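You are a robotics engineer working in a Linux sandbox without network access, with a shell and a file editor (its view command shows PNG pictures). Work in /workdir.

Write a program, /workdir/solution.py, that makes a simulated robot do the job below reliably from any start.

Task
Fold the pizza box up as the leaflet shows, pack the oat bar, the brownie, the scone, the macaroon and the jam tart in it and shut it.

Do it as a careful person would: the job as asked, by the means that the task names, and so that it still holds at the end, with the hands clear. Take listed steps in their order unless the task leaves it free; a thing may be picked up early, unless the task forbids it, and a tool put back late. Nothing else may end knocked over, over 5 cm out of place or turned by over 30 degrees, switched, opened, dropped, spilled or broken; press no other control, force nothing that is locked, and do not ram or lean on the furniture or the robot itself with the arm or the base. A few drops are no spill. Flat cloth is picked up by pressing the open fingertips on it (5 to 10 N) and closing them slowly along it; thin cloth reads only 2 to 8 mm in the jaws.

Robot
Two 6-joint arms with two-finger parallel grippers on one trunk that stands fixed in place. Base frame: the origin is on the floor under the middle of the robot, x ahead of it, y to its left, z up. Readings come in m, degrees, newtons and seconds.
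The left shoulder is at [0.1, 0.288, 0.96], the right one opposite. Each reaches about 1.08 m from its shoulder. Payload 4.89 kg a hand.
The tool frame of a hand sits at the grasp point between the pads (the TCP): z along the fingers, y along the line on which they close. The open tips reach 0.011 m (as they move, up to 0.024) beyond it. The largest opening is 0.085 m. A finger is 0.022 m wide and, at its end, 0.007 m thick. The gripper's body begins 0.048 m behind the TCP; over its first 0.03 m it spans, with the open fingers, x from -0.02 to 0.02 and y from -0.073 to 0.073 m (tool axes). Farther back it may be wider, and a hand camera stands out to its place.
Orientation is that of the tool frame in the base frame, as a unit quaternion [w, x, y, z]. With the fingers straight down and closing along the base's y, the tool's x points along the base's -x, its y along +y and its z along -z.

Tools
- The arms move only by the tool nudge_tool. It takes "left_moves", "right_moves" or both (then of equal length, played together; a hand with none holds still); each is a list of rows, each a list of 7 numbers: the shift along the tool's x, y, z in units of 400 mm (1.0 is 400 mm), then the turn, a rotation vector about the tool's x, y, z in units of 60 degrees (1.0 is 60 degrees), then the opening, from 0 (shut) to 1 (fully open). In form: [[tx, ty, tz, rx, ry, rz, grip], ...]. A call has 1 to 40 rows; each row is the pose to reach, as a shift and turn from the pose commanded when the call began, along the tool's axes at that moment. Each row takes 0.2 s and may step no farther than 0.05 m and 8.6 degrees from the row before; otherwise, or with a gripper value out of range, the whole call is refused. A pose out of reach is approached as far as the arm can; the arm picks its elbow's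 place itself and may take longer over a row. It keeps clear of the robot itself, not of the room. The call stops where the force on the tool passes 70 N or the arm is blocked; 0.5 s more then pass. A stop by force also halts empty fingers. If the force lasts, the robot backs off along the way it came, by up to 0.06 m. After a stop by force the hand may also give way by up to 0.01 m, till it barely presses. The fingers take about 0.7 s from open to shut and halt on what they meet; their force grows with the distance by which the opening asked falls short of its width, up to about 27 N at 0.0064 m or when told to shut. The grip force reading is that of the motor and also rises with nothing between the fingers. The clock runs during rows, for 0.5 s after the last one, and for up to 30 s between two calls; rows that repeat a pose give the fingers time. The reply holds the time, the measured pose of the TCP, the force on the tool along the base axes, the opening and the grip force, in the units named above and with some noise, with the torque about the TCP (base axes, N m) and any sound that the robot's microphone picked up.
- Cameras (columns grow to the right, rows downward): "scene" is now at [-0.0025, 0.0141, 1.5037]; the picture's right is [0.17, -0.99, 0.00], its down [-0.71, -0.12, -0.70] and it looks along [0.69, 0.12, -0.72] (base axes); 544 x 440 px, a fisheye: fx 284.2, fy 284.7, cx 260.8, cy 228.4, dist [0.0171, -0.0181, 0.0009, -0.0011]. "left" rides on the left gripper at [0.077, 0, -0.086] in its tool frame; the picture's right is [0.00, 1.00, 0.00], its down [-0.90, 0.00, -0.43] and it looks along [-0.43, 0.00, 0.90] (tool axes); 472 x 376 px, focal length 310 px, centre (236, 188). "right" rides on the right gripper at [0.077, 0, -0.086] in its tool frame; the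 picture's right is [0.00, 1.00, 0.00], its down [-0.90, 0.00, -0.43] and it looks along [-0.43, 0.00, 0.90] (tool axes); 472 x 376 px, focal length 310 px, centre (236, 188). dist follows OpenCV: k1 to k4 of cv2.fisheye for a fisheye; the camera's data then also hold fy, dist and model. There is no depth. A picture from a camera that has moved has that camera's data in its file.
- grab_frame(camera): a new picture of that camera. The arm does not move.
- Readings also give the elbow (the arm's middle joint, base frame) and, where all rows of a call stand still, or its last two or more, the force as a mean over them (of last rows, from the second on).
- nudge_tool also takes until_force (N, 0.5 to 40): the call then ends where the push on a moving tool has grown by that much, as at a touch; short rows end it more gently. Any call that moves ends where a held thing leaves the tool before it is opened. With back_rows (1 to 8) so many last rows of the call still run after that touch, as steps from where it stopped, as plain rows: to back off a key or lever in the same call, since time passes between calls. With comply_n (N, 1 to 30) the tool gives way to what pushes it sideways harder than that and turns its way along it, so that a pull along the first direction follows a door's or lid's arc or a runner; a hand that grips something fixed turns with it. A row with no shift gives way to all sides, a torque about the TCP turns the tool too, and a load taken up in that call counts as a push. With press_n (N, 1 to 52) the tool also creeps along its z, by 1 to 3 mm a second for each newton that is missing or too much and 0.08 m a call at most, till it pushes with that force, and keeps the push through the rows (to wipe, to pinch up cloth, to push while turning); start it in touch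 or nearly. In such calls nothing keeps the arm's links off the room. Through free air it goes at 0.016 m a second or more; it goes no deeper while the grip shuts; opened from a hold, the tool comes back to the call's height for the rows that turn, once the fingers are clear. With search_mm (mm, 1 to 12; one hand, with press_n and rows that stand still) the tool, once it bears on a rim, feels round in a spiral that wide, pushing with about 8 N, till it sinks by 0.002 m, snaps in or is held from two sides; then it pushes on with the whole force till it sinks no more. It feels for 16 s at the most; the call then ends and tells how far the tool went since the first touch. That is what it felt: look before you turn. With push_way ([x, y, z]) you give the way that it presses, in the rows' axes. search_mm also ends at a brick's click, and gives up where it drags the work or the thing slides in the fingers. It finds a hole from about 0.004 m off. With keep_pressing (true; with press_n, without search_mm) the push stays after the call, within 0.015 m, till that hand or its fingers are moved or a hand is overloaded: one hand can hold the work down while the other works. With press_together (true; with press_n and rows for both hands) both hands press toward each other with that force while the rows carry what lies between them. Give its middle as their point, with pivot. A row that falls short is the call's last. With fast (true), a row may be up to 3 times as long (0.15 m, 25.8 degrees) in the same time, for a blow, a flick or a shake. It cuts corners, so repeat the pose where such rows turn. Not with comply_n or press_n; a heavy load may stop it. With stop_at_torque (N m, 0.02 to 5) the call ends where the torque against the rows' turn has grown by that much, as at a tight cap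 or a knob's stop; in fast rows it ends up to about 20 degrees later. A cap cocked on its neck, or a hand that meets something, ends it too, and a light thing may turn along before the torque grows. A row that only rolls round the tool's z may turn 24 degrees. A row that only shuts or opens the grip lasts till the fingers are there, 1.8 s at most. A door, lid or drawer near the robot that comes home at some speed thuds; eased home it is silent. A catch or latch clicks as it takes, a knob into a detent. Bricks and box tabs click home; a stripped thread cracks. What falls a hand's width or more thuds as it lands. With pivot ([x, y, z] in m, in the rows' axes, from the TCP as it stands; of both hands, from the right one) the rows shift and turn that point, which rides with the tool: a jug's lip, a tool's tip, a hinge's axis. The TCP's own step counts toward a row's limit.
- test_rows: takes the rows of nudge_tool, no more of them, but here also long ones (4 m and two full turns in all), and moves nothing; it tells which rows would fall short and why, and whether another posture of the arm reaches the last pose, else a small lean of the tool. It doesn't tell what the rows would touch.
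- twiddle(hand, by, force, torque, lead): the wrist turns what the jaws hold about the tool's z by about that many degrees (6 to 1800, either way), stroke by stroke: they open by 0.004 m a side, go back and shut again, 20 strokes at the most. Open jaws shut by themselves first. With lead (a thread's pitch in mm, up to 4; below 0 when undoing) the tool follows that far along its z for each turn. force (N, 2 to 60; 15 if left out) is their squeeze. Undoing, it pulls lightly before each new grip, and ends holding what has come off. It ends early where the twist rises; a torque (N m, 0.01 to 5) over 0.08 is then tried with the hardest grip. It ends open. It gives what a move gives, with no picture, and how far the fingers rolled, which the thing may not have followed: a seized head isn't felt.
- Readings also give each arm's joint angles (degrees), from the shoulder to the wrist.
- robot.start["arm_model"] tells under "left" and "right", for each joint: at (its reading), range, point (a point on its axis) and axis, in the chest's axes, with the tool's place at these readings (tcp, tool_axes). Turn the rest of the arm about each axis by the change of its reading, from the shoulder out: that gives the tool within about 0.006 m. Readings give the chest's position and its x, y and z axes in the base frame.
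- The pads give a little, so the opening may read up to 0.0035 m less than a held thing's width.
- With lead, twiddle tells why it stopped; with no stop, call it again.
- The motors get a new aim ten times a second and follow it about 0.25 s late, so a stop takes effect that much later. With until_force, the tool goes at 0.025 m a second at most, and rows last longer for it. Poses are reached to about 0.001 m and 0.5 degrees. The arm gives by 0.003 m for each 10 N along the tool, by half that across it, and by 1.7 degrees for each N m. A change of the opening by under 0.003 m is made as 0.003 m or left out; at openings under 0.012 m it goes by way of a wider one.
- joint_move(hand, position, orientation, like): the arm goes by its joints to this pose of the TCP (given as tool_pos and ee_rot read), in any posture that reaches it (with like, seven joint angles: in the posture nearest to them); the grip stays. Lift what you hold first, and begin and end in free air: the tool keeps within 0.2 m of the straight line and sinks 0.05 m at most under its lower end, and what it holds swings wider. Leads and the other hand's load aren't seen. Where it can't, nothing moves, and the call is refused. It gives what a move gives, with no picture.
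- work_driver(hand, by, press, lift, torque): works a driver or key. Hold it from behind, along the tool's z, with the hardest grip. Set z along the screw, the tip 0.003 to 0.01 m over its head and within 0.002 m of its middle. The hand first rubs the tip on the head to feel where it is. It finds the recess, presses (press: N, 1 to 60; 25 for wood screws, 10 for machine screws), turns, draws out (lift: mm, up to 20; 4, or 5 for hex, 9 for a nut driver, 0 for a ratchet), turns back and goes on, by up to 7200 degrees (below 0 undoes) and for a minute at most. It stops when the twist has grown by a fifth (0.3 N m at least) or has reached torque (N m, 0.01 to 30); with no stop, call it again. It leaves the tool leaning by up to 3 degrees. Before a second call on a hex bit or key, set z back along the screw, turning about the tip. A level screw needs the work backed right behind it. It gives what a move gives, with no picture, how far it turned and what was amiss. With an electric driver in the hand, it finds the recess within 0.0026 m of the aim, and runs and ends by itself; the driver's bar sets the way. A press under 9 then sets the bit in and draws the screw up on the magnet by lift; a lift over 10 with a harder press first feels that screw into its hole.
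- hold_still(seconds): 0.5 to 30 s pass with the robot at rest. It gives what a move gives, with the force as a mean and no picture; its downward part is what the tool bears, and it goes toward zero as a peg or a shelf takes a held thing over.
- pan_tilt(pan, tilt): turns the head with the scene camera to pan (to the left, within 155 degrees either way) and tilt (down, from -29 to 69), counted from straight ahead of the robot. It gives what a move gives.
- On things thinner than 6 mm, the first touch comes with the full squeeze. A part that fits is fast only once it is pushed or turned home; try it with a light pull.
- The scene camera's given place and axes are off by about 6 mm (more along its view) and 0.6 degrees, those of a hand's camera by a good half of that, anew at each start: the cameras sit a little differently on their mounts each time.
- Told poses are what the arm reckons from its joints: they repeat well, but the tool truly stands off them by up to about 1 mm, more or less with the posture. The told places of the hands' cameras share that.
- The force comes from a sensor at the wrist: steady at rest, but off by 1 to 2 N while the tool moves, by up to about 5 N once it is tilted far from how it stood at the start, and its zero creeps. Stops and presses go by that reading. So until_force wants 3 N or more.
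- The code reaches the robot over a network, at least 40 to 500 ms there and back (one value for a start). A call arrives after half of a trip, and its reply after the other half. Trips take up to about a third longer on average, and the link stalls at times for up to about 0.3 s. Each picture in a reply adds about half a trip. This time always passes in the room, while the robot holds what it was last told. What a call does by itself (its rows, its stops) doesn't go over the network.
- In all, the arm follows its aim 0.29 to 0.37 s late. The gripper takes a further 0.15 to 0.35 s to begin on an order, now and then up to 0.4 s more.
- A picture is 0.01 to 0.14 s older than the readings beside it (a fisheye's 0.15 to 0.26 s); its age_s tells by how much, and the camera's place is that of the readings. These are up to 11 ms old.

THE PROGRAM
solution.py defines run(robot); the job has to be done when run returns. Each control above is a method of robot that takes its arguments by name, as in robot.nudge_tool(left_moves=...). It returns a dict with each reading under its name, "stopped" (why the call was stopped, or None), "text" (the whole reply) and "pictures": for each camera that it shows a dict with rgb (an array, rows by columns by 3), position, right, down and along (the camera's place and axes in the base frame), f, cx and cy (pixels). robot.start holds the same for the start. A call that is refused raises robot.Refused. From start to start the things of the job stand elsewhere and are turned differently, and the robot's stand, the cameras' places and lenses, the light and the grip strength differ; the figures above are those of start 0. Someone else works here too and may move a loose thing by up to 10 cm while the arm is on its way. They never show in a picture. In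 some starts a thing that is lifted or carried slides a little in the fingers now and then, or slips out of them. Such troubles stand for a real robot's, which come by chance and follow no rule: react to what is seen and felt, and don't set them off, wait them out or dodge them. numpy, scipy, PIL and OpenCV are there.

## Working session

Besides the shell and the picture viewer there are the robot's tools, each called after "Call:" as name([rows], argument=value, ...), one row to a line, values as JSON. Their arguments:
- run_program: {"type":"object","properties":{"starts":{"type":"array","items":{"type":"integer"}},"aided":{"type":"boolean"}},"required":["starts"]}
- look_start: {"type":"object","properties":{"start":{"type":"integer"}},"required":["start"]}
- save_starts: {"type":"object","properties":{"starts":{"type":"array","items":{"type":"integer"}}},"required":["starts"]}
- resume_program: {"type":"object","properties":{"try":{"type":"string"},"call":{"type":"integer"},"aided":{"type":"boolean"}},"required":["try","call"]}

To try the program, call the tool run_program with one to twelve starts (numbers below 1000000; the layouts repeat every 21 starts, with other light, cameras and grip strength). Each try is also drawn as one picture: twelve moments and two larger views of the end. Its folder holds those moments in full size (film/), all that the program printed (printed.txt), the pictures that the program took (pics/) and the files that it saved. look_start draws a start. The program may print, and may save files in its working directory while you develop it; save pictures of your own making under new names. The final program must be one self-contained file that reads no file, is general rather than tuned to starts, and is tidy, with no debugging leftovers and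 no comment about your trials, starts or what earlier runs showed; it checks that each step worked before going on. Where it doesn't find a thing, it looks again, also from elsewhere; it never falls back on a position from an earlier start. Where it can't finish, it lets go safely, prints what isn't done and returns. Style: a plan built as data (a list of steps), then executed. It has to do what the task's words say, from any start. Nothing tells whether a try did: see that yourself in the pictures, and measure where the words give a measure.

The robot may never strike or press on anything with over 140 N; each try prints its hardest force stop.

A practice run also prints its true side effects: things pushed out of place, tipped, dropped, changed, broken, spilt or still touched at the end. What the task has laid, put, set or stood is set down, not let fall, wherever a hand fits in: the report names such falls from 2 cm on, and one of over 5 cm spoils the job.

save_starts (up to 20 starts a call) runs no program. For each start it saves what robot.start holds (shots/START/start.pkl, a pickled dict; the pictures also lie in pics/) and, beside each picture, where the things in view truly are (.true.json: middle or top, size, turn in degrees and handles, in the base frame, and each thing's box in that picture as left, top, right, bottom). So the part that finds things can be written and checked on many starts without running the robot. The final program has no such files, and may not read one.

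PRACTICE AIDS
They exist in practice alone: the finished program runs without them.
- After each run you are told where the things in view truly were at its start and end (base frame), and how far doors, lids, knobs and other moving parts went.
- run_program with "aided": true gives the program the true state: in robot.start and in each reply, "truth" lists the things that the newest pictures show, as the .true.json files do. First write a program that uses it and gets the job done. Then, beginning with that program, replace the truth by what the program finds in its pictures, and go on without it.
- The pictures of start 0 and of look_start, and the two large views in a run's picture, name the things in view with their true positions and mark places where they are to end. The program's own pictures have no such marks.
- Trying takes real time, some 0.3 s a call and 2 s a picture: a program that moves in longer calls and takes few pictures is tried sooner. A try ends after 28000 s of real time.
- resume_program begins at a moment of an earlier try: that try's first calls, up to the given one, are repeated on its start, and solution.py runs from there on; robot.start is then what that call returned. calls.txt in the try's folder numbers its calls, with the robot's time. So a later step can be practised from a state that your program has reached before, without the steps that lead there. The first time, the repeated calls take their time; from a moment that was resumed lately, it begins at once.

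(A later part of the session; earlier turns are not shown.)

Call:
run_program(starts=[318,329,331,335,339,350,352,356,315,316,320,322], aided=true)

```text
start 318: the program ran to its end; ended at 1672 s after 677 calls; force stops 0; side effects: none; picture: runs/055_start318/film.png
truly, at the start (base frame, m): pizza box middle [0.628, -0.379, 0.741], turned 150.0 degrees; oat bar middle [0.933, -0.173, 0.76], turned -137.0 degrees; pizza box inside top [0.627, -0.38, 0.743], turned 150.0 degrees; brownie middle [1.001, -0.1, 0.762], turned 143.0 degrees; scone middle [0.847, -0.145, 0.763], turned 157.0 degrees; macaroon middle [0.904, -0.078, 0.763], turned 47.0 degrees; jam tart middle [0.965, -0.015, 0.76], turned 47.0 degrees; pizza box right back ear middle [0.466, -0.426, 0.741], turned to 0.0 degrees (shut 90.0, open 0.0); pizza box right side middle [0.527, -0.321, 0.741], turned to 0.0 degrees (shut 90.0, open 0.0); pizza box back wall middle [0.567, -0.484, 0.741], turned to -0.0 degrees (shut 90.0, open 0.0); pizza box right lid wing middle [0.415, -0.535, 0.741], turned to 0.0 degrees (shut 90.0, open 0.0); pizza box lid middle [0.509, -0.585, 0.741], turned to 0.0 degrees (shut 90.0, open 0.0); pizza box right front ear middle [0.588, -0.215, 0.741], turned to -0.0 degrees (shut 90.0, open 0.0); pizza box left back ear middle [0.668, -0.542, 0.741], turned to 0.0 degrees (shut 90.0, open 0.0); pizza box front wall middle [0.689, -0.273, 0.741], turned to -0.0 degrees (shut 90.0, open 0.0); pizza box left side middle [0.729, -0.437, 0.741], turned to 0.0 degrees (shut 90.0, open 0.0)
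truly, at the end (base frame, m): 
truly, parts that move: pizza box right back ear turns from 90 (shut) to 0 (open) degrees: 0 at the start, -5 to 152.4 on the way, 89.6 at the end; pizza box right side turns from 90 (shut) to 0 (open) degrees: 0 at the start, 0 to 137 on the way, 89.4 at the end; pizza box back wall turns from 90 (shut) to 0 (open) degrees: -0 at the start, -0.3 to 90.5 on the way, 90 at the end; pizza box right lid wing turns from 90 (shut) to 0 (open) degrees: 0 at the start, -0.9 to 154.3 on the way, 91.8 at the end; pizza box lid turns from 90 (shut) to 0 (open) degrees: 0 at the start, -1.2 to 92.1 on the way, 92.1 at the end; pizza box right front ear turns from 90 (shut) to 0 (open) degrees: -0 at the start, -5 to 147 on the way, 89.6 at the end; pizza box left back ear turns from 90 (shut) to 0 (open) degrees: 0 at the start, -5.3 to 151.3 on the way, 89.6 at the end; pizza box front wall turns from 90 (shut) to 0 (open) degrees: -0 at the start, -0.1 to 93.8 on the way, 89.4 at the end
The box is folded, packed and shut.

start 329: the program ran to its end; ended at 848 s after 319 calls; force stops 0; side effects: none; picture: runs/055_start329/film.png
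truly, at the start (base frame, m): pizza box middle [0.574, -0.533, 0.741], turned 137.0 degrees; oat bar middle [0.806, -0.198, 0.76], turned 67.0 degrees; pizza box inside top [0.573, -0.534, 0.743], turned 137.0 degrees; brownie middle [0.774, -0.293, 0.762], turned -13.0 degrees; scone middle [0.897, -0.19, 0.763], turned 1.0 degrees; macaroon middle [0.871, -0.274, 0.763], turned -109.0 degrees; jam tart middle [0.841, -0.356, 0.76], turned -109.0 degrees; pizza box right back ear middle [0.407, -0.542, 0.741], turned to 0.0 degrees (shut 90.0, open 0.0); pizza box right side middle [0.489, -0.453, 0.741], turned to 0.0 degrees (shut 90.0, open 0.0); pizza box right lid wing middle [0.331, -0.636, 0.741], turned to 0.0 degrees (shut 90.0, open 0.0); pizza box back wall middle [0.491, -0.622, 0.741], turned to -0.0 degrees (shut 90.0, open 0.0); pizza box right front ear middle [0.573, -0.364, 0.741], turned to -0.0 degrees (shut 90.0, open 0.0); pizza box lid middle [0.411, -0.707, 0.741], turned to 0.0 degrees (shut 90.0, open 0.0); pizza box front wall middle [0.658, -0.444, 0.741], turned to -0.0 degrees (shut 90.0, open 0.0); pizza box wall top middle [0.677, -0.424, 0.741], turned to -0.0 degrees (shut 90.0, open 0.0); pizza box left back ear middle [0.576, -0.701, 0.741], turned to 0.0 degrees (shut 90.0, open 0.0)
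truly, at the end (base frame, m): pizza box middle [0.471, -0.523, 0.741], turned 132.0 degrees; oat bar middle [0.806, -0.198, 0.76], turned 67.0 degrees; pizza box inside top [0.47, -0.524, 0.743], turned 132.0 degrees; brownie middle [0.774, -0.293, 0.762], turned -13.0 degrees; scone middle [0.897, -0.19, 0.763], turned 1.0 degrees; macaroon middle [0.871, -0.274, 0.763], turned -109.0 degrees; jam tart middle [0.841, -0.356, 0.76], turned -109.0 degrees; pizza box right side middle [0.408, -0.453, 0.766], turned to 82.1 degrees (shut 90.0, open 0.0); pizza box right front ear middle [0.498, -0.411, 0.77], turned to 87.2 degrees (shut 90.0, open 0.0); pizza box inner wall middle [0.57, -0.434, 0.81], turned to 21.6 degrees (shut 90.0, open 0.0); pizza box wall top middle [0.568, -0.436, 0.783], turned to 15.5 degrees (shut 90.0, open 0.0); pizza box front wall middle [0.555, -0.448, 0.761], turned to 49.5 degrees (shut 90.0, open 0.0); pizza box right back ear middle [0.357, -0.536, 0.77], turned to 90.6 degrees (shut 90.0, open 0.0); pizza box left front ear middle [0.586, -0.509, 0.771], turned to 86.9 degrees (shut 90.0, open 0.0); pizza box left side middle [0.535, -0.594, 0.766], turned to 81.5 degrees (shut 90.0, open 0.0); pizza box back wall middle [0.381, -0.605, 0.742], turned to 0.1 degrees (shut 90.0, open 0.0)
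truly, parts that move: pizza box right back ear turns from 90 (shut) to 0 (open) degrees: 0 at the start, -10.8 to 152.6 on the way, 90.6 at the end; pizza box right side turns from 90 (shut) to 0 (open) degrees: 0 at the start, 0 to 139.8 on the way, 82.1 at the end; pizza box right lid wing turns from 90 (shut) to 0 (open) degrees: 0 at the start, 0 to 0 on the way, 0 at the end; pizza box back wall turns from 90 (shut) to 0 (open) degrees: -0 at the start, -0.1 to 0.3 on the way, 0.1 at the end; pizza box right front ear turns from 90 (shut) to 0 (open) degrees: -0 at the start, -10.9 to 147.2 on the way, 87.2 at the end; pizza box lid turns from 90 (shut) to 0 (open) degrees: 0 at the start, 0 to 0.1 on the way, -0 at the end; pizza box front wall turns from 90 (shut) to 0 (open) degrees: -0 at the start, -0.1 to 93 on the way, 49.5 at the end; pizza box wall top turns from 90 (shut) to 0 (open) degrees: -0 at the start, -0 to 38.2 on the way, 15.5 at the end
roll the front wall over its ears and lock it: the inner wall did not roll over
roll the front wall over its ears and lock it: the carton is not seen where it should be
roll the front wall over its ears and lock it: the carton is not seen where it should be
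roll the front wall over its ears and lock it: the carton is not seen where it should be
roll the front wall over its ears and lock it: the carton has been moved
Not done: roll the front wall over its ears and lock it; bring the lid within reach of both hands; fold the back wall up; lay the lid on the table; fold the near wing up; fold the far wing up; fold the flap up; raise the lid; push the box fully onto the table; pack the oat bar; pack the brownie; pack the scone; pack the macaroon; pack the jam tart; see that all five are in the box; shut the lid; take the hands away

start 331: the program ran to its end; ended at 1574 s after 633 calls; force stops 0; side effects: none; picture: runs/055_start331/film.png
truly, at the start (base frame, m): pizza box middle [0.711, -0.38, 0.741], turned 134.0 degrees; oat bar middle [0.955, -0.181, 0.76], turned -125.0 degrees; pizza box inside top [0.709, -0.381, 0.743], turned 134.0 degrees; brownie middle [1.007, -0.096, 0.762], turned 155.0 degrees; scone middle [0.864, -0.171, 0.763], turned 169.0 degrees; macaroon middle [0.908, -0.094, 0.763], turned 59.0 degrees; jam tart middle [0.955, -0.02, 0.76], turned 59.0 degrees; pizza box back wall middle [0.622, -0.464, 0.741], turned to -0.0 degrees (shut 90.0, open 0.0); pizza box lid middle [0.538, -0.544, 0.741], turned to 0.0 degrees (shut 90.0, open 0.0); pizza box right back ear middle [0.542, -0.379, 0.741], turned to 0.0 degrees (shut 90.0, open 0.0); pizza box right lid wing middle [0.462, -0.469, 0.741], turned to 0.0 degrees (shut 90.0, open 0.0); pizza box left back ear middle [0.703, -0.548, 0.741], turned to 0.0 degrees (shut 90.0, open 0.0); pizza box left lid wing middle [0.609, -0.624, 0.741], turned to 0.0 degrees (shut 90.0, open 0.0); leaflet middle [0.823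, -0.568, 0.888], turned -135.0 degrees; pizza box lid flap middle [0.457, -0.621, 0.741], turned to 0.0 degrees (shut 90.0, open 0.0); pizza box right side middle [0.63, -0.295, 0.741], turned to 0.0 degrees (shut 90.0, open 0.0)
truly, at the end (base frame, m): 
truly, parts that move: pizza box back wall turns from 90 (shut) to 0 (open) degrees: -0 at the start, -0.2 to 90.5 on the way, 89.9 at the end; pizza box lid turns from 90 (shut) to 0 (open) degrees: 0 at the start, -1.1 to 92.2 on the way, 92.2 at the end; pizza box right back ear turns from 90 (shut) to 0 (open) degrees: 0 at the start, -4.4 to 152.9 on the way, 89.7 at the end; pizza box right lid wing turns from 90 (shut) to 0 (open) degrees: 0 at the start, -2.3 to 150.7 on the way, 89.5 at the end; pizza box left back ear turns from 90 (shut) to 0 (open) degrees: 0 at the start, -7 to 151.6 on the way, 89.6 at the end; pizza box left lid wing turns from 90 (shut) to 0 (open) degrees: 0 at the start, 0 to 155.5 on the way, 92.6 at the end; pizza box lid flap turns from 90 (shut) to 0 (open) degrees: 0 at the start, 0 to 118.1 on the way, 90.8 at the end; pizza box right side turns from 90 (shut) to 0 (open) degrees: 0 at the start, 0 to 136.7 on the way, 89.4 at the end
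The box is folded, packed and shut.

start 335: the program ran to its end; ended at 1443 s after 620 calls; force stops 0; side effects: none; picture: runs/055_start335/film.png
truly, at the start (base frame, m): pizza box middle [0.631, -0.38, 0.741], turned 142.0 degrees; oat bar middle [0.858, -0.182, 0.76], turned 149.0 degrees; pizza box inside top [0.63, -0.381, 0.743], turned 142.0 degrees; brownie middle [0.947, -0.228, 0.762], turned 69.0 degrees; scone middle [0.862, -0.091, 0.763], turned 83.0 degrees; macaroon middle [0.942, -0.128, 0.763], turned -27.0 degrees; jam tart middle [1.019, -0.17, 0.76], turned -27.0 degrees; pizza box back wall middle [0.556, -0.475, 0.741], turned to -0.0 degrees (shut 90.0, open 0.0); pizza box left side middle [0.723, -0.452, 0.741], turned to 0.0 degrees (shut 90.0, open 0.0); pizza box left back ear middle [0.648, -0.547, 0.741], turned to 0.0 degrees (shut 90.0, open 0.0); leaflet middle [0.752, -0.639, 0.888], turned -135.0 degrees; pizza box right side middle [0.539, -0.308, 0.741], turned to 0.0 degrees (shut 90.0, open 0.0); pizza box right back ear middle [0.464, -0.403, 0.741], turned to 0.0 degrees (shut 90.0, open 0.0); pizza box front wall middle [0.706, -0.284, 0.741], turned to -0.0 degrees (shut 90.0, open 0.0); pizza box left front ear middle [0.798, -0.355, 0.741], turned to -0.0 degrees (shut 90.0, open 0.0); pizza box wall top middle [0.724, -0.262, 0.741], turned to -0.0 degrees (shut 90.0, open 0.0)
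truly, at the end (base frame, m): 
truly, parts that move: pizza box back wall turns from 90 (shut) to 0 (open) degrees: -0 at the start, -0 to 90.5 on the way, 89.9 at the end; pizza box left side turns from 90 (shut) to 0 (open) degrees: 0 at the start, 0 to 137.5 on the way, 89.4 at the end; pizza box left back ear turns from 90 (shut) to 0 (open) degrees: 0 at the start, -6.1 to 151.2 on the way, 89.6 at the end; pizza box right side turns from 90 (shut) to 0 (open) degrees: 0 at the start, 0 to 137.4 on the way, 89.4 at the end; pizza box right back ear turns from 90 (shut) to 0 (open) degrees: 0 at the start, -5.7 to 152.8 on the way, 89.8 at the end; pizza box front wall turns from 90 (shut) to 0 (open) degrees: -0 at the start, -0.1 to 93.4 on the way, 89.5 at the end; pizza box left front ear turns from 90 (shut) to 0 (open) degrees: -0 at the start, -6.2 to 146.2 on the way, 89.6 at the end; pizza box wall top turns from 90 (shut) to 0 (open) degrees: -0 at the start, -0 to 90.5 on the way, 84.5 at the end
The box is folded, packed and shut.

start 339: the program ran to its end; ended at 1676 s after 635 calls; force stops 0; side effects: none; picture: runs/055_start339/film.png
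truly, at the start (base frame, m): pizza box middle [0.628, -0.379, 0.741], turned 150.0 degrees; oat bar middle [0.933, -0.173, 0.76], turned -137.0 degrees; pizza box inside top [0.627, -0.38, 0.743], turned 150.0 degrees; brownie middle [1.001, -0.1, 0.762], turned 143.0 degrees; scone middle [0.847, -0.145, 0.763], turned 157.0 degrees; macaroon middle [0.904, -0.078, 0.763], turned 47.0 degrees; jam tart middle [0.965, -0.015, 0.76], turned 47.0 degrees; pizza box right back ear middle [0.466, -0.426, 0.741], turned to 0.0 degrees (shut 90.0, open 0.0); pizza box right side middle [0.527, -0.321, 0.741], turned to 0.0 degrees (shut 90.0, open 0.0); pizza box back wall middle [0.567, -0.484, 0.741], turned to -0.0 degrees (shut 90.0, open 0.0); pizza box right lid wing middle [0.415, -0.535, 0.741], turned to 0.0 degrees (shut 90.0, open 0.0); pizza box lid middle [0.509, -0.585, 0.741], turned to 0.0 degrees (shut 90.0, open 0.0); pizza box left back ear middle [0.668, -0.542, 0.741], turned to 0.0 degrees (shut 90.0, open 0.0); pizza box right front ear middle [0.588, -0.215, 0.741], turned to -0.0 degrees (shut 90.0, open 0.0); pizza box left side middle [0.729, -0.437, 0.741], turned to 0.0 degrees (shut 90.0, open 0.0); pizza box front wall middle [0.689, -0.273, 0.741], turned to -0.0 degrees (shut 90.0, open 0.0)
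truly, at the end (base frame, m): 
truly, parts that move: pizza box right back ear turns from 90 (shut) to 0 (open) degrees: 0 at the start, -5.8 to 152.7 on the way, 89.6 at the end; pizza box right side turns from 90 (shut) to 0 (open) degrees: 0 at the start, 0 to 137.4 on the way, 89.4 at the end; pizza box back wall turns from 90 (shut) to 0 (open) degrees: -0 at the start, -0.3 to 90.5 on the way, 89.8 at the end; pizza box right lid wing turns from 90 (shut) to 0 (open) degrees: 0 at the start, -1.8 to 152.3 on the way, 90.6 at the end; pizza box lid turns from 90 (shut) to 0 (open) degrees: 0 at the start, -1.1 to 92.2 on the way, 92.2 at the end; pizza box left back ear turns from 90 (shut) to 0 (open) degrees: 0 at the start, -5.9 to 152.3 on the way, 89.6 at the end; pizza box right front ear turns from 90 (shut) to 0 (open) degrees: -0 at the start, -5.8 to 146.6 on the way, 89.6 at the end; pizza box left side turns from 90 (shut) to 0 (open) degrees: 0 at the start, 0 to 137.4 on the way, 89.4 at the end
The box is folded, packed and shut.

start 350: the program ran to its end; ended at 19 s after 12 calls; force stops 0; side effects: none; picture: runs/055_start350/film.png
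truly, at the start (base frame, m): pizza box middle [0.574, -0.533, 0.741], turned 137.0 degrees; oat bar middle [0.806, -0.198, 0.76], turned 67.0 degrees; pizza box inside top [0.573, -0.534, 0.743], turned 137.0 degrees; brownie middle [0.774, -0.293, 0.762], turned -13.0 degrees; scone middle [0.897, -0.19, 0.763], turned 1.0 degrees; macaroon middle [0.871, -0.274, 0.763], turned -109.0 degrees; jam tart middle [0.841, -0.356, 0.76], turned -109.0 degrees; pizza box right back ear middle [0.407, -0.542, 0.741], turned to 0.0 degrees (shut 90.0, open 0.0); pizza box back wall middle [0.491, -0.622, 0.741], turned to -0.0 degrees (shut 90.0, open 0.0); pizza box right lid wing middle [0.331, -0.636, 0.741], turned to 0.0 degrees (shut 90.0, open 0.0); pizza box lid middle [0.411, -0.707, 0.741], turned to 0.0 degrees (shut 90.0, open 0.0); pizza box right side middle [0.489, -0.453, 0.741], turned to 0.0 degrees (shut 90.0, open 0.0); leaflet middle [0.69, -0.7, 0.888], turned -135.0 degrees; pizza box left back ear middle [0.576, -0.701, 0.741], turned to 0.0 degrees (shut 90.0, open 0.0); pizza box left lid wing middle [0.487, -0.782, 0.741], turned to 0.0 degrees (shut 90.0, open 0.0); pizza box left side middle [0.66, -0.613, 0.741], turned to 0.0 degrees (shut 90.0, open 0.0)
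truly, at the end (base frame, m): pizza box middle [0.574, -0.533, 0.741], turned 137.0 degrees; oat bar middle [0.806, -0.198, 0.76], turned 67.0 degrees; pizza box inside top [0.573, -0.534, 0.743], turned 137.0 degrees; brownie middle [0.774, -0.293, 0.762], turned -13.0 degrees; scone middle [0.897, -0.19, 0.763], turned 1.0 degrees; macaroon middle [0.871, -0.274, 0.763], turned -109.0 degrees; jam tart middle [0.841, -0.356, 0.76], turned -109.0 degrees
truly, parts that move: pizza box right back ear turns from 90 (shut) to 0 (open) degrees: 0 at the start, 0 to 0 on the way, 0 at the end; pizza box back wall turns from 90 (shut) to 0 (open) degrees: -0 at the start, -0 to -0 on the way, -0 at the end; pizza box right lid wing turns from 90 (shut) to 0 (open) degrees: 0 at the start, 0 to 0 on the way, 0 at the end; pizza box lid turns from 90 (shut) to 0 (open) degrees: 0 at the start, 0 to 0 on the way, 0 at the end; pizza box right side turns from 90 (shut) to 0 (open) degrees: 0 at the start, 0 to 0 on the way, 0 at the end; pizza box left back ear turns from 90 (shut) to 0 (open) degrees: 0 at the start, 0 to 0 on the way, 0 at the end; pizza box left lid wing turns from 90 (shut) to 0 (open) degrees: 0 at the start, 0 to 0 on the way, 0 at the end; pizza box left side turns from 90 (shut) to 0 (open) degrees: 0 at the start, 0 to 0 on the way, 0 at the end
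find the blank: it is out of reach
find the blank: the left hand was stopped: stopped in row 9 (left hand): the arm was blocked; the commanded pose is now the measured one
find the blank: the left hand was stopped: stopped in row 2 (left hand): the arm was blocked; the commanded pose is now the measured one
find the blank: the left hand was stopped: stopped in row 3 (left hand): the arm was blocked; the commanded pose is now the measured one
find the blank: the left hand was stopped: stopped in row 3 (left hand): the arm was blocked; the commanded pose is now the measured one
Not done: find the blank; fold the near side up; draw the blank to the table's edge; fold the far side up; fold the far front ear in; fold the near front ear in; fold the near back ear in; fold the far back ear in; stand the front wall up; roll the front wall over its ears and lock it; bring the lid within reach of both hands; fold the back wall up; lay the lid on the table; fold the near wing up; fold the far wing up; fold the flap up; raise the lid; push the box fully onto the table; pack the oat bar; pack the brownie; pack the scone; pack the macaroon; pack the jam tart; see that all five are in the box; shut the lid; take the hands away

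start 352: the program ran to its end; ended at 1434 s after 642 calls; force stops 0; side effects: none; picture: runs/055_start352/film.png
truly, at the start (base frame, m): pizza box middle [0.711, -0.38, 0.741], turned 134.0 degrees; oat bar middle [0.955, -0.181, 0.76], turned -125.0 degrees; pizza box inside top [0.709, -0.381, 0.743], turned 134.0 degrees; brownie middle [1.007, -0.096, 0.762], turned 155.0 degrees; scone middle [0.864, -0.171, 0.763], turned 169.0 degrees; macaroon middle [0.908, -0.094, 0.763], turned 59.0 degrees; jam tart middle [0.955, -0.02, 0.76], turned 59.0 degrees; leaflet middle [0.823, -0.568, 0.888], turned -135.0 degrees; pizza box back wall middle [0.622, -0.464, 0.741], turned to -0.0 degrees (shut 90.0, open 0.0); pizza box right back ear middle [0.542, -0.379, 0.741], turned to 0.0 degrees (shut 90.0, open 0.0); pizza box lid middle [0.538, -0.544, 0.741], turned to 0.0 degrees (shut 90.0, open 0.0); pizza box left back ear middle [0.703, -0.548, 0.741], turned to 0.0 degrees (shut 90.0, open 0.0); pizza box right lid wing middle [0.462, -0.469, 0.741], turned to 0.0 degrees (shut 90.0, open 0.0); pizza box right side middle [0.63, -0.295, 0.741], turned to 0.0 degrees (shut 90.0, open 0.0); pizza box left lid wing middle [0.609, -0.624, 0.741], turned to 0.0 degrees (shut 90.0, open 0.0); pizza box left side middle [0.791, -0.464, 0.741], turned to 0.0 degrees (shut 90.0, open 0.0)
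truly, at the end (base frame, m): pizza box back wall middle [0.63, -0.341, 0.767], turned to 90.0 degrees (shut 90.0, open 0.0); leaflet middle [0.823, -0.568, 0.888], turned -135.0 degrees; pizza box lid middle [0.695, -0.276, 0.788], turned to 92.1 degrees (shut 90.0, open 0.0)
truly, parts that move: pizza box back wall turns from 90 (shut) to 0 (open) degrees: -0 at the start, -0.3 to 90.5 on the way, 90 at the end; pizza box right back ear turns from 90 (shut) to 0 (open) degrees: 0 at the start, -7.1 to 151.8 on the way, 89.6 at the end; pizza box lid turns from 90 (shut) to 0 (open) degrees: 0 at the start, -1.1 to 92.1 on the way, 92.1 at the end; pizza box left back ear turns from 90 (shut) to 0 (open) degrees: 0 at the start, -5 to 150.4 on the way, 89.6 at the end; pizza box right lid wing turns from 90 (shut) to 0 (open) degrees: 0 at the start, -2.3 to 151.9 on the way, 90.3 at the end; pizza box right side turns from 90 (shut) to 0 (open) degrees: 0 at the start, 0 to 138 on the way, 89.4 at the end; pizza box left lid wing turns from 90 (shut) to 0 (open) degrees: 0 at the start, 0 to 153.9 on the way, 91.5 at the end; pizza box left side turns from 90 (shut) to 0 (open) degrees: 0 at the start, 0 to 137 on the way, 89.4 at the end
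shut the lid: there is no free way for the right hand
The box is folded, packed and shut.

start 356: the program ran to its end; ended at 1439 s after 642 calls; force stops 0; side effects: none; picture: runs/055_start356/film.png
truly, at the start (base frame, m): pizza box middle [0.631, -0.38, 0.741], turned 142.0 degrees; oat bar middle [0.858, -0.182, 0.76], turned 149.0 degrees; pizza box inside top [0.63, -0.381, 0.743], turned 142.0 degrees; brownie middle [0.947, -0.228, 0.762], turned 69.0 degrees; scone middle [0.862, -0.091, 0.763], turned 83.0 degrees; macaroon middle [0.942, -0.128, 0.763], turned -27.0 degrees; jam tart middle [1.019, -0.17, 0.76], turned -27.0 degrees; pizza box right back ear middle [0.464, -0.403, 0.741], turned to 0.0 degrees (shut 90.0, open 0.0); pizza box back wall middle [0.556, -0.475, 0.741], turned to -0.0 degrees (shut 90.0, open 0.0); pizza box right side middle [0.539, -0.308, 0.741], turned to 0.0 degrees (shut 90.0, open 0.0); pizza box right lid wing middle [0.398, -0.504, 0.741], turned to 0.0 degrees (shut 90.0, open 0.0); pizza box lid middle [0.484, -0.567, 0.741], turned to 0.0 degrees (shut 90.0, open 0.0); pizza box left back ear middle [0.648, -0.547, 0.741], turned to 0.0 degrees (shut 90.0, open 0.0); pizza box left side middle [0.723, -0.452, 0.741], turned to 0.0 degrees (shut 90.0, open 0.0); pizza box left lid wing middle [0.565, -0.636, 0.741], turned to 0.0 degrees (shut 90.0, open 0.0); pizza box right front ear middle [0.615, -0.211, 0.741], turned to -0.0 degrees (shut 90.0, open 0.0)
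truly, at the end (base frame, m): 
truly, parts that move: pizza box right back ear turns from 90 (shut) to 0 (open) degrees: 0 at the start, -1.3 to 153.1 on the way, 89.9 at the end; pizza box back wall turns from 90 (shut) to 0 (open) degrees: -0 at the start, -0.1 to 90.5 on the way, 89.9 at the end; pizza box right side turns from 90 (shut) to 0 (open) degrees: 0 at the start, 0 to 135 on the way, 89.5 at the end; pizza box right lid wing turns from 90 (shut) to 0 (open) degrees: 0 at the start, -2.8 to 151.7 on the way, 90.1 at the end; pizza box lid turns from 90 (shut) to 0 (open) degrees: 0 at the start, -1.1 to 92.2 on the way, 92.2 at the end; pizza box left back ear turns from 90 (shut) to 0 (open) degrees: 0 at the start, -4.5 to 151.6 on the way, 90.1 at the end; pizza box left side turns from 90 (shut) to 0 (open) degrees: 0 at the start, 0 to 136.8 on the way, 89.4 at the end; pizza box left lid wing turns from 90 (shut) to 0 (open) degrees: 0 at the start, 0 to 156 on the way, 92.9 at the end
pack the brownie: something is in the way of the brownie
The box is folded, packed and shut.

start 315: the program ran to its end; ended at 1429 s after 633 calls; force stops 0; side effects: none; picture: runs/055_start315/film.png
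truly, at the start (base frame, m): pizza box middle [0.757, 0.064, 0.741], turned -173.0 degrees; oat bar middle [0.97, 0.446, 0.76], turned -38.0 degrees; pizza box inside top [0.757, 0.062, 0.743], turned -173.0 degrees; brownie middle [0.887, 0.502, 0.762], turned -118.0 degrees; scone middle [0.955, 0.356, 0.763], turned -104.0 degrees; macaroon middle [0.881, 0.403, 0.763], turned 146.0 degrees; jam tart middle [0.809, 0.454, 0.76], turned 146.0 degrees; pizza box right back ear middle [0.657, -0.071, 0.741], turned to 0.0 degrees (shut 90.0, open 0.0); pizza box right side middle [0.641, 0.049, 0.741], turned to 0.0 degrees (shut 90.0, open 0.0); pizza box right lid wing middle [0.683, -0.19, 0.741], turned to 0.0 degrees (shut 90.0, open 0.0); pizza box back wall middle [0.773, -0.057, 0.741], turned to -0.0 degrees (shut 90.0, open 0.0); pizza box right front ear middle [0.626, 0.17, 0.741], turned to -0.0 degrees (shut 90.0, open 0.0); pizza box lid middle [0.788, -0.172, 0.741], turned to 0.0 degrees (shut 90.0, open 0.0); pizza box inner wall middle [0.734, 0.24, 0.741], turned to 0.0 degrees (shut 90.0, open 0.0); pizza box wall top middle [0.738, 0.213, 0.741], turned to -0.0 degrees (shut 90.0, open 0.0)
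truly, at the end (base frame, m): pizza box middle [0.74, 0.13, 0.741], turned 180.0 degrees; pizza box wall top middle [0.741, 0.223, 0.792], turned to 87.9 degrees (shut 90.0, open 0.0); pizza box right side middle [0.648, 0.131, 0.767], turned to 89.5 degrees (shut 90.0, open 0.0)
truly, parts that move: pizza box right back ear turns from 90 (shut) to 0 (open) degrees: 0 at the start, -15.8 to 152.7 on the way, 90.1 at the end; pizza box right side turns from 90 (shut) to 0 (open) degrees: 0 at the start, 0 to 147.8 on the way, 89.5 at the end; pizza box right lid wing turns from 90 (shut) to 0 (open) degrees: 0 at the start, -1.4 to 154.7 on the way, 92 at the end; pizza box back wall turns from 90 (shut) to 0 (open) degrees: -0 at the start, -0 to 90.5 on the way, 89.9 at the end; pizza box right front ear turns from 90 (shut) to 0 (open) degrees: -0 at the start, -32.7 to 147.1 on the way, 89.6 at the end; pizza box lid turns from 90 (shut) to 0 (open) degrees: 0 at the start, -1.1 to 92.2 on the way, 92.2 at the end; pizza box inner wall turns from 90 (shut) to 0 (open) degrees: 0 at the start, 0 to 123.2 on the way, 91.3 at the end; pizza box wall top turns from 90 (shut) to 0 (open) degrees: -0 at the start, -0.2 to 93.8 on the way, 87.9 at the end
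The box is folded, packed and shut.

start 316: the program ran to its end; ended at 1441 s after 669 calls; force stops 0; side effects: none; picture: runs/055_start316/film.png
truly, at the start (base frame, m): pizza box middle [0.714, 0.07, 0.741], turned -179.0 degrees; oat bar middle [0.871, 0.449, 0.76], turned -17.0 degrees; pizza box inside top [0.715, 0.069, 0.743], turned -179.0 degrees; brownie middle [0.773, 0.471, 0.762], turned -97.0 degrees; scone middle [0.889, 0.36, 0.763], turned -83.0 degrees; macaroon middle [0.803, 0.376, 0.763], turned 167.0 degrees; jam tart middle [0.717, 0.397, 0.76], turned 167.0 degrees; pizza box right back ear middle [0.6, -0.053, 0.741], turned to 0.0 degrees (shut 90.0, open 0.0); pizza box right lid wing middle [0.612, -0.173, 0.741], turned to 0.0 degrees (shut 90.0, open 0.0); pizza box right front ear middle [0.596, 0.191, 0.741], turned to -0.0 degrees (shut 90.0, open 0.0); pizza box inner wall middle [0.711, 0.249, 0.741], turned to 0.0 degrees (shut 90.0, open 0.0); pizza box right side middle [0.598, 0.068, 0.741], turned to 0.0 degrees (shut 90.0, open 0.0); serving board middle [0.813, 0.419, 0.745], turned -103.0 degrees; pizza box back wall middle [0.717, -0.051, 0.741], turned to -0.0 degrees (shut 90.0, open 0.0); pizza box wall top middle [0.712, 0.221, 0.741], turned to -0.0 degrees (shut 90.0, open 0.0); pizza box lid middle [0.719, -0.168, 0.741], turned to 0.0 degrees (shut 90.0, open 0.0)
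truly, at the end (base frame, m): pizza box middle [0.689, 0.13, 0.741], turned 180.0 degrees; pizza box right side middle [0.597, 0.13, 0.767], turned to 89.5 degrees (shut 90.0, open 0.0); pizza box wall top middle [0.689, 0.223, 0.792], turned to 84.7 degrees (shut 90.0, open 0.0); pizza box right lid wing middle [0.602, 0.128, 0.768], turned to 92.3 degrees (shut 90.0, open 0.0); pizza box front wall middle [0.689, 0.227, 0.767], turned to 89.4 degrees (shut 90.0, open 0.0); pizza box inner wall middle [0.689, 0.219, 0.768], turned to 94.5 degrees (shut 90.0, open 0.0); pizza box lid middle [0.689, 0.125, 0.788], turned to 92.3 degrees (shut 90.0, open 0.0); pizza box right back ear middle [0.624, 0.037, 0.767], turned to 89.7 degrees (shut 90.0, open 0.0)
truly, parts that move: pizza box right back ear turns from 90 (shut) to 0 (open) degrees: 0 at the start, -2.4 to 153.2 on the way, 89.7 at the end; pizza box right lid wing turns from 90 (shut) to 0 (open) degrees: 0 at the start, -2.3 to 155.2 on the way, 92.3 at the end; pizza box right front ear turns from 90 (shut) to 0 (open) degrees: -0 at the start, -2.4 to 147.1 on the way, 90.2 at the end; pizza box inner wall turns from 90 (shut) to 0 (open) degrees: 0 at the start, 0 to 123.1 on the way, 94.5 at the end; pizza box right side turns from 90 (shut) to 0 (open) degrees: 0 at the start, 0 to 135.6 on the way, 89.5 at the end; pizza box back wall turns from 90 (shut) to 0 (open) degrees: -0 at the start, -0 to 90.5 on the way, 89.7 at the end; pizza box wall top turns from 90 (shut) to 0 (open) degrees: -0 at the start, -0 to 90.2 on the way, 84.7 at the end; pizza box lid turns from 90 (shut) to 0 (open) degrees: 0 at the start, -1.2 to 92.3 on the way, 92.3 at the end
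pack the brownie: something is in the way of the brownie
pack the brownie: the brownie is not where it was
The box is folded, packed and shut.

start 320: the program ran to its end; ended at 1444 s after 612 calls; force stops 0; side effects: none; picture: runs/055_start320/film.png
truly, at the start (base frame, m): pizza box middle [0.785, 0.035, 0.741], turned -175.0 degrees; oat bar middle [0.769, 0.463, 0.76], turned 128.0 degrees; pizza box inside top [0.786, 0.033, 0.743], turned -175.0 degrees; brownie middle [0.836, 0.389, 0.762], turned 48.0 degrees; scone middle [0.805, 0.547, 0.763], turned 62.0 degrees; macaroon middle [0.866, 0.484, 0.763], turned -48.0 degrees; jam tart middle [0.924, 0.417, 0.76], turned -48.0 degrees; pizza box right side middle [0.669, 0.025, 0.741], turned to 0.0 degrees (shut 90.0, open 0.0); pizza box right back ear middle [0.68, -0.096, 0.741], turned to 0.0 degrees (shut 90.0, open 0.0); pizza box right front ear middle [0.658, 0.147, 0.741], turned to -0.0 degrees (shut 90.0, open 0.0); serving board middle [0.834, 0.454, 0.745], turned 42.0 degrees; pizza box back wall middle [0.796, -0.086, 0.741], turned to -0.0 degrees (shut 90.0, open 0.0); pizza box right lid wing middle [0.701, -0.215, 0.741], turned to 0.0 degrees (shut 90.0, open 0.0); pizza box front wall middle [0.775, 0.156, 0.741], turned to -0.0 degrees (shut 90.0, open 0.0); pizza box wall top middle [0.772, 0.185, 0.741], turned to -0.0 degrees (shut 90.0, open 0.0); pizza box inner wall middle [0.77, 0.212, 0.741], turned to 0.0 degrees (shut 90.0, open 0.0)
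truly, at the end (base frame, m): pizza box middle [0.739, 0.13, 0.741], turned 180.0 degrees; pizza box wall top middle [0.739, 0.224, 0.792], turned to 88.4 degrees (shut 90.0, open 0.0); pizza box front wall middle [0.739, 0.227, 0.767], turned to 89.4 degrees (shut 90.0, open 0.0); pizza box right side middle [0.647, 0.13, 0.767], turned to 89.4 degrees (shut 90.0, open 0.0)
truly, parts that move: pizza box right side turns from 90 (shut) to 0 (open) degrees: 0 at the start, 0 to 135.2 on the way, 89.4 at the end; pizza box right back ear turns from 90 (shut) to 0 (open) degrees: 0 at the start, -1.8 to 152.8 on the way, 89.7 at the end; pizza box right front ear turns from 90 (shut) to 0 (open) degrees: -0 at the start, -1.8 to 147.4 on the way, 89.6 at the end; pizza box back wall turns from 90 (shut) to 0 (open) degrees: -0 at the start, -0.3 to 90.5 on the way, 90 at the end; pizza box right lid wing turns from 90 (shut) to 0 (open) degrees: 0 at the start, -1.9 to 154.8 on the way, 92.1 at the end; pizza box front wall turns from 90 (shut) to 0 (open) degrees: -0 at the start, -0.2 to 93.3 on the way, 89.4 at the end; pizza box wall top turns from 90 (shut) to 0 (open) degrees: -0 at the start, -0.3 to 93.3 on the way, 88.4 at the end; pizza box inner wall turns from 90 (shut) to 0 (open) degrees: 0 at the start, 0 to 123.6 on the way, 90.8 at the end
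The box is folded, packed and shut.

start 322: the program ran to its end; ended at 1420 s after 603 calls; force stops 0; side effects: none; picture: runs/055_start322/film.png
truly, at the start (base frame, m): pizza box middle [0.724, 0.024, 0.741], turned 174.0 degrees; oat bar middle [0.874, 0.427, 0.76], turned -29.0 degrees; pizza box inside top [0.724, 0.022, 0.743], turned 174.0 degrees; brownie middle [0.783, 0.469, 0.762], turned -109.0 degrees; scone middle [0.874, 0.335, 0.763], turned -95.0 degrees; macaroon middle [0.792, 0.37, 0.763], turned 155.0 degrees; jam tart middle [0.713, 0.408, 0.76], turned 155.0 degrees; pizza box right side middle [0.608, 0.037, 0.741], turned to 0.0 degrees (shut 90.0, open 0.0); pizza box right back ear middle [0.595, -0.084, 0.741], turned to 0.0 degrees (shut 90.0, open 0.0); pizza box right front ear middle [0.621, 0.158, 0.741], turned to -0.0 degrees (shut 90.0, open 0.0); pizza box back wall middle [0.71, -0.097, 0.741], turned to -0.0 degrees (shut 90.0, open 0.0); pizza box front wall middle [0.737, 0.145, 0.741], turned to -0.0 degrees (shut 90.0, open 0.0); pizza box right lid wing middle [0.591, -0.205, 0.741], turned to 0.0 degrees (shut 90.0, open 0.0); pizza box wall top middle [0.74, 0.173, 0.741], turned to -0.0 degrees (shut 90.0, open 0.0); pizza box inner wall middle [0.743, 0.201, 0.741], turned to 0.0 degrees (shut 90.0, open 0.0); pizza box lid middle [0.698, -0.213, 0.741], turned to 0.0 degrees (shut 90.0, open 0.0)
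truly, at the end (base frame, m): pizza box middle [0.687, 0.13, 0.741], turned 180.0 degrees; pizza box wall top middle [0.688, 0.224, 0.792], turned to 88.2 degrees (shut 90.0, open 0.0); pizza box right side middle [0.595, 0.131, 0.767], turned to 89.5 degrees (shut 90.0, open 0.0); pizza box right lid wing middle [0.6, 0.128, 0.768], turned to 91.3 degrees (shut 90.0, open 0.0); pizza box front wall middle [0.688, 0.227, 0.767], turned to 89.4 degrees (shut 90.0, open 0.0); pizza box lid middle [0.687, 0.125, 0.788], turned to 92.2 degrees (shut 90.0, open 0.0); pizza box right back ear middle [0.622, 0.038, 0.767], turned to 90.2 degrees (shut 90.0, open 0.0)
truly, parts that move: pizza box right side turns from 90 (shut) to 0 (open) degrees: 0 at the start, 0 to 136.8 on the way, 89.5 at the end; pizza box right back ear turns from 90 (shut) to 0 (open) degrees: 0 at the start, -4.6 to 152.6 on the way, 90.2 at the end; pizza box right front ear turns from 90 (shut) to 0 (open) degrees: -0 at the start, -4.6 to 147 on the way, 89.6 at the end; pizza box back wall turns from 90 (shut) to 0 (open) degrees: -0 at the start, -0.3 to 90.5 on the way, 89.9 at the end; pizza box front wall turns from 90 (shut) to 0 (open) degrees: -0 at the start, -0.2 to 93.2 on the way, 89.4 at the end; pizza box right lid wing turns from 90 (shut) to 0 (open) degrees: 0 at the start, -1.4 to 153.5 on the way, 91.3 at the end; pizza box wall top turns from 90 (shut) to 0 (open) degrees: -0 at the start, -0 to 93.6 on the way, 88.2 at the end; pizza box inner wall turns from 90 (shut) to 0 (open) degrees: 0 at the start, 0 to 122 on the way, 91 at the end
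The box is folded, packed and shut.
```

```bash
cd /workdir; cat runs/055_start350/trace.txt | cut -c1-260; cat src/a_core.py
```

```text
variant 0
== find the blank
1 2.2 left survey n7  p[0.5593, 0.0288, 1.2396] F[-0.7, -0.1, 0.1] w0.0852 g0.0 oF[-0.0, -0.0, -0.0]  
2 4.6 right survey n7  p[0.4443, -0.5781, 1.2397] F[-0.1, -0.6, -0.2] w0.0852 g0.1 oF[-0.0, -0.0, 0.0]  
3 6.1 pan_tilt head_view<survey
4 7.5 hold_still wait<_view<head_view<survey
5  grab_frame _view<head_view<survey
6 9.6 pan_tilt head_view<survey
7 11.0 hold_still wait<_view<head_view<survey
8  grab_frame _view<head_view<survey
!! find the blank: it is out of reach
9 14.6 left park<survey n21  p[0.4755, 0.2209, 1.2482] F[0.8, -0.2, -0.2] w0.0852 g0.1 oF[0.0, 1.0, -0.0] stopped in row 9 (left hand): the arm was blocked; the commanded pose is now the measured one 
!! find the blank: the left hand was stopped: stopped in row 9 (left hand): the arm was blocked; the commanded pose is now the measured one
10 15.7 left park<survey n15  p[0.4712, 0.2307, 1.2487] F[0.1, -0.3, -0.2] w0.0852 g0.1 oF[-0.0, 0.0, -0.0] stopped in row 2 (left hand): the arm was blocked; the commanded pose is now the measured one 
!! find the blank: the left hand was stopped: stopped in row 2 (left hand): the arm was blocked; the commanded pose is now the measured one
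11 16.9 left park<survey n14  p[0.4669, 0.2401, 1.249] F[1.0, -0.1, -0.4] w0.0852 g0.0 oF[0.0, 0.0, -0.0] stopped in row 3 (left hand): the arm was blocked; the commanded pose is now the measured one 
!! find the blank: the left hand was stopped: stopped in row 3 (left hand): the arm was blocked; the commanded pose is now the measured one
12 18.9 left park<survey n14  p[0.4533, 0.2455, 1.2481] F[0.8, 0.0, -0.1] w0.0852 g0.1 oF[-0.0, 0.0, 0.0] stopped in row 3 (left hand): the arm was blocked; the commanded pose is now the measured one 
!! find the blank: the left hand was stopped: stopped in row 3 (left hand): the arm was blocked; the commanded pose is now the measured one
!! Not done: find the blank; fold the near side up; draw the blank to the table's edge; fold the far side up; fold the far front ear in; fold the near front ear in; fold the near back ear in; fold the far back ear in; stand the front wall up; roll the front wa
import contextlib
import functools
import itertools
import math
from typing import NamedTuple

import cv2
import numpy as np
from scipy.ndimage import uniform_filter1d
from scipy.spatial.transform import Rotation

X, Y, Z = np.eye(3)
HANDS = ("left", "right")
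OTHER = {"left": "right", "right": "left"}
TABLE_HEIGHT = 0.74     # of a usual table; the first guess for looking and feeling
TABLE_LENGTH = 1.18     # of a usual table; how far it is taken to go on where an arm hides its end


class Failed(Exception):
    """A step did not do what it should."""


class Blocked(Failed):
    """An arm met something, or would have."""


class NoWay(Failed):
    """No route was found that keeps clear of everything."""


class OutOfReach(Failed):
    """No way was found to do a stroke."""


class Slipped(Failed):
    """What was carried has left the fingers."""


# ---------------------------------------------------------------- geometry

def unit(v):
    v = np.asarray(v, float)
    return v / math.sqrt(v @ v)


def cross(a, b):
    return np.array([a[1] * b[2] - a[2] * b[1], a[2] * b[0] - a[0] * b[2], a[0] * b[1] - a[1] * b[0]])


def level(v):
    return unit([v[0], v[1], 0.0])


def turn(axis, degrees):
    return cv2.Rodrigues(unit(axis) * math.radians(degrees))[0]


def swing(u, w, degrees):
    """The pair u, w turned so that u goes toward w."""
    c, s = math.cos(math.radians(degrees)), math.sin(math.radians(degrees))
    return u * c + w * s, w * c - u * s


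def axes(z, x):
    """Tool axes with the fingers along z and the camera as near to the side x as can be."""
    z = unit(z)
    x = unit(x - z * (x @ z))
    return np.stack([x, cross(z, x), z], 1)


def leaning(toward, degrees):
    """Direction of the fingers when the wrist leans from the upright toward a side."""
    return -swing(Z, toward, degrees)[0]


def degrees_between(A, B):
    return math.degrees(Rotation.from_matrix(A.T @ B).magnitude())


class Pose(NamedTuple):
    p: np.ndarray
    R: np.ndarray
    grip: float = 0.0

    def shifted(self, by):
        return Pose(self.p + by, self.R, self.grip)

    def opened(self, grip):
        return Pose(self.p, self.R, grip)


class Block(NamedTuple):
    centre: np.ndarray
    R: np.ndarray
    half: np.ndarray
    rounding: float = 0.0


# ---------------------------------------------------------------- the arms' shape

SHOULDER = {"left": np.array([0.06, 0.42, 0.96]), "right": np.array([0.06, -0.42, 0.96])}
MIRROR = {"left": -1.0, "right": 1.0}
UPPER_ARM, FOREARM, STROKE = 0.425, 0.392, 0.085
ROLL_LIMIT = 168
FINGER_BALLS = 8


def tip_depth(grip):
    return 0.024 - 0.013 * grip ** 2.6


def tip_corners(R, grip=0.0):
    """Corners of the fingertips, seen from the TCP."""
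    inner = STROKE / 2 * grip
    ys = (-inner - 0.007, -inner, inner, inner + 0.007)
    return np.array([[x, y, tip_depth(grip)] for x in (-0.011, 0.011) for y in ys]) @ R.T


def tip_reach(R, way, grip=0.0):
    return float((tip_corners(R, grip) @ way).max())


def arm_joints(hand, p, z):
    """Places of the arm's joints and the wrist's axis for a tool at p along z; None if out of reach."""
    s = MIRROR[hand]
    flange = p - 0.242 * z
    out = flange - SHOULDER[hand]
    spread = math.hypot(out[0], out[1])
    if spread < 0.22:
        return None
    ahead, side = swing(X, Y, math.degrees(math.atan2(out[1], out[0]) - s * math.asin(0.134 / spread)))
    axis = cross(z, side)
    if axis @ axis < 0.1:
        return None
    axis = unit(axis)
    wrist = flange - 0.1 * axis
    forearm_end = wrist - s * 0.127 * side
    far, high = (forearm_end - SHOULDER[hand]) @ ahead, forearm_end[2] - SHOULDER[hand][2]
    bend = (far * far + high * high - UPPER_ARM ** 2 - FOREARM ** 2) / (2 * UPPER_ARM * FOREARM)
    if not -0.925 < bend < 0.965:
        return None
    pitch = math.atan2(far, high) - math.atan2(FOREARM * math.sqrt(1 - bend * bend), UPPER_ARM + FOREARM * bend)
    shoulder = SHOULDER[hand] + s * 0.138 * side
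    elbow = shoulder + UPPER_ARM * (math.sin(pitch) * ahead + math.cos(pitch) * Z)
    return np.array([shoulder, elbow, elbow - s * 0.131 * side, forearm_end, wrist, flange]), axis


def roll_of(hand, pose):
    """Angle of the last joint; None if the pose is out of reach."""
    arm = arm_joints(hand, pose.p, pose.R[:, 2])
    if arm is None:
        return None
    x, z = pose.R[:, 0], pose.R[:, 2]
    return math.degrees(math.atan2(x @ cross(arm[1], z), -x @ arm[1]))


def rolled_pose(hand, p, z, roll, grip):
    arm = arm_joints(hand, p, z)
    return arm and Pose(p, axes(z, swing(-arm[1], cross(arm[1], z), roll)[0]), grip)


def hand_balls(grip):
    """Balls (x, y, z, radius) that cover the gripper, in tool axes; the fingers' ends come first."""
    w, t = STROKE / 2 * grip, tip_depth(grip)
    fingers, links = [], []
    for s in (-1, 1):
        knuckle = np.array([0, s * (w + 0.017), t - 0.051])
        crank = np.array([0, s * (0.055 + 0.007 * grip), -0.064 - 0.024 * grip])
        fingers += [(x, s * (w + 0.0035), t - 0.004, 0.005) for x in (-0.007, 0.007)]
        fingers += [(0, s * (w + 0.005), t - 0.016, 0.011), (0, s * (w + 0.008), t - 0.033, 0.012)]
        links += [(*knuckle, 0.018), (*((knuckle + crank) / 2 + s * 0.004 * Y), 0.016), (*crank, 0.014),
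                  (0, s * 0.022, -0.083, 0.026)]
    body = [(0, 0, -0.068, 0.028), (0.077, 0, -0.086, 0.021), (0.052, 0, -0.1, 0.013), (-0.042, 0, -0.088, 0.025)]
    body += [(0, 0, z, 0.041) for z in (-0.115, -0.15, -0.185, -0.22)]
    return np.array(fingers + links + body)


def link_balls():
    """Each ball of the arm as a mix of its joints' places, and the balls' radii."""
    mix, radii, joint = [], [], np.eye(6)
    for k, (count, radius) in enumerate(((7, 0.06), (2, 0.062), (9, 0.045), (4, 0.045), (3, 0.045))):
        mix += [joint[k] * (1 - t) + joint[k + 1] * t for t in np.linspace(0, 1, count)]
        radii += [radius] * count
    caps = [1.2 * joint[4] - 0.2 * joint[5], 1.12 * joint[3] - 0.12 * joint[4]]
    return np.array(mix + caps), np.array(radii + [0.043, 0.045])


LINK_MIX, LINK_RADII = link_balls()


def balls(hand, pose):
    """Balls that cover the gripper and the arm; None if the pose is out of reach."""
    arm = arm_joints(hand, pose.p, pose.R[:, 2])
    if arm is None:
        return None
    gripper = hand_balls(pose.grip)
    gripper[:, :3] = pose.p + gripper[:, :3] @ pose.R.T
    return np.vstack([gripper, np.c_[LINK_MIX @ arm[0], LINK_RADII]])


def ball_gap(A, B):
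    square = (A[:, :3] ** 2).sum(1)[:, None] + (B[:, :3] ** 2).sum(1) - 2 * A[:, :3] @ B[:, :3].T
    a, b = (radii + 0.004 * (radii > 0.042) for radii in (A[:, 3], B[:, 3]))
    return float((np.sqrt(np.maximum(square, 0)) - a[:, None] - b).min())


def block_gap(A, blocks):
    if not blocks:
        return 1.0
    centre, R, half, rounding = (np.array(part) for part in zip(*blocks))
    out = np.abs((A[None, :, :3] - centre[:, None]) @ R) - half[:, None]
    distance = np.linalg.norm(np.maximum(out, 0), axis=2) + np.minimum(out.max(2), 0)
    return float((distance - rounding[:, None] - A[:, 3]).min())


# ---------------------------------------------------------------- driving the robot

class Rig:
    """Turns poses in the base frame into the robot's relative rows and keeps the last readings."""

    def __init__(self, robot):
        self.robot = robot
        self.reading = robot.start
        self.offset = {hand: np.zeros(3) for hand in HANDS}
        self.aim = {hand: self.measured(hand, min(1.0, self.width(hand) / STROKE)) for hand in HANDS}
        self.trail = {hand: [] for hand in HANDS}
        self.clicks = 0

    def measured(self, hand, grip=0.0):
        w, x, y, z = self.reading[hand + "_ee_rot"]
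        return Pose(self.place(hand), Rotation.from_quat([x, y, z, w]).as_matrix(), grip)

    def place(self, hand):
        return np.array(self.reading[hand + "_tool_pos"], float) + self.offset[hand]

    def correct(self, hand, offset):
        """Note by how much a tool stands off the place that its arm tells."""
        self.aim[hand] = self.aim[hand].shifted(offset - self.offset[hand])
        self.offset[hand] = offset

    def force(self, hand):
        return np.array(self.reading[hand + "_force"], float)

    def width(self, hand):
        return self.reading[hand + "_gripper_width"]

    def tip_height(self, hand):
        now = self.measured(hand)
        return now.p[2] - tip_reach(now.R, -Z, self.aim[hand].grip)

    def settle(self, hand):
        """In free air: take over the measured pose if stops or presses have shifted the commanded one."""
        aim = self.aim[hand]
        now = self.measured(hand, aim.grip)
        if np.linalg.norm(now.p - aim.p) > 0.0012 or degrees_between(now.R, aim.R) > 0.7:
            self.aim[hand] = now

    def take(self, reply):
        self.reading = reply
        self.clicks += sum(line.count("click") for line in reply["text"].splitlines() if line.startswith("heard"))

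    def rows(self, hand, poses):
        origin = self.aim[hand]
        return [[*(origin.R.T @ (p - origin.p) / 0.4).tolist(),
                 *(Rotation.from_matrix(origin.R.T @ R).as_rotvec(degrees=True) / 60).tolist(), float(grip)]
                for p, R, grip in poses]

    def move_both(self, ways):
        """Take both hands, in step, through poses that lie close together."""
        self.take(self.robot.nudge_tool(**{hand + "_moves": self.rows(hand, poses) for hand, poses in ways.items()}))
        for hand, poses in ways.items():
            self.aim[hand] = self.measured(hand, poses[-1].grip) if self.reading["stopped"] else poses[-1]
            self.trail[hand] += poses
        if self.reading["stopped"]:
            raise Failed(f"the hands were stopped: {self.reading['stopped']}")

    def move(self, hand, poses, step=0.04, dwell=0, check=None, **options):
        """Go through the poses in straight lines. Returns whether a touch that was asked for ended it.
        With check, the grip stays as it is, and check is called whenever the load seems to have left it."""
        rows, last = [], self.aim[hand]
        for pose in poses:
            twist = Rotation.from_matrix(last.R.T @ pose.R).as_rotvec()
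            count = max(1, math.ceil(np.linalg.norm(pose.p - last.p) / step - 1e-6),
                        math.ceil(math.degrees(np.linalg.norm(twist)) / 8.2))
            grip = self.aim[hand].grip if check else pose.grip
            rows += [Pose(last.p + (pose.p - last.p) * t, last.R @ cv2.Rodrigues(twist * t)[0], grip)
                     for t in np.arange(1, count + 1) / count]
            last = pose
        rows += rows[-1:] * dwell
        for first in range(0, len(rows), 40):
            part = rows[first:first + 40]
            self.take(self.robot.nudge_tool(**{hand + "_moves": self.rows(hand, part)}, **options))
            why = self.reading["stopped"] or ("out of reach" in self.reading["text"] and "out of reach")
            if not why:
                self.aim[hand] = part[-1]
                self.trail[hand] += part
                continue
            reached = min(range(len(part)), key=lambda k: np.linalg.norm(part[k].p - self.place(hand)))
            self.aim[hand] = now = self.measured(hand, part[reached].grip)
            self.trail[hand] += part[:reached]
            if "left the tool" in why:
                if check:
                    check()
                return self.move(hand, rows[first + reached:], step, check=check, **options)
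            if "limit" in why:
                self.aim[OTHER[hand]] = self.measured(OTHER[hand], self.aim[OTHER[hand]].grip)
            if "blocked" in why or "reach" in why:
                raise Blocked(f"the {hand} hand was stopped: {why}")
            if "until_force" in options and "limit" not in why:
                self.aim[hand] = Pose(now.p, part[-1].R, now.grip)
                return True
            raise Failed(f"the {hand} hand was stopped: {why}")
        return False

    def shift(self, hand, by, **options):
        return self.move(hand, [self.aim[hand].shifted(by)], **options)

    def grip(self, hand, opening, **options):
        self.move(hand, [self.aim[hand].opened(opening)], **options)

    def grip_force(self, hand):
        forces = []
        for _ in range(3):
            self.wait(0.5)
            forces.append(self.reading[hand + "_finger_force"])
        say("grip force", forces)
        return np.median(forces)

    def press(self, hand, newtons, rows=8, **options):
        push_way = (self.aim[hand].R.T @ -Z).tolist()
        self.move(hand, [self.aim[hand]] * rows, press_n=newtons, push_way=push_way, **options)

    def wait(self, seconds):
        self.take(self.robot.hold_still(seconds=seconds))

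    def picture(self, camera):
        """A picture taken once arm and head have come to rest."""
        self.wait(0.6)
        return self.robot.grab_frame(camera=camera)["pictures"][camera]

    def back_out(self, hand, height):
        """Go back along the way the hand came until it is at this height."""
        if self.aim[hand].p[2] < height:
            way = list(itertools.takewhile(lambda pose: pose.p[2] < height, reversed(self.trail[hand])))
            self.move(hand, way[:120], step=0.02)
            self.shift(hand, max(height - self.aim[hand].p[2], 0) * Z, step=0.02)
```

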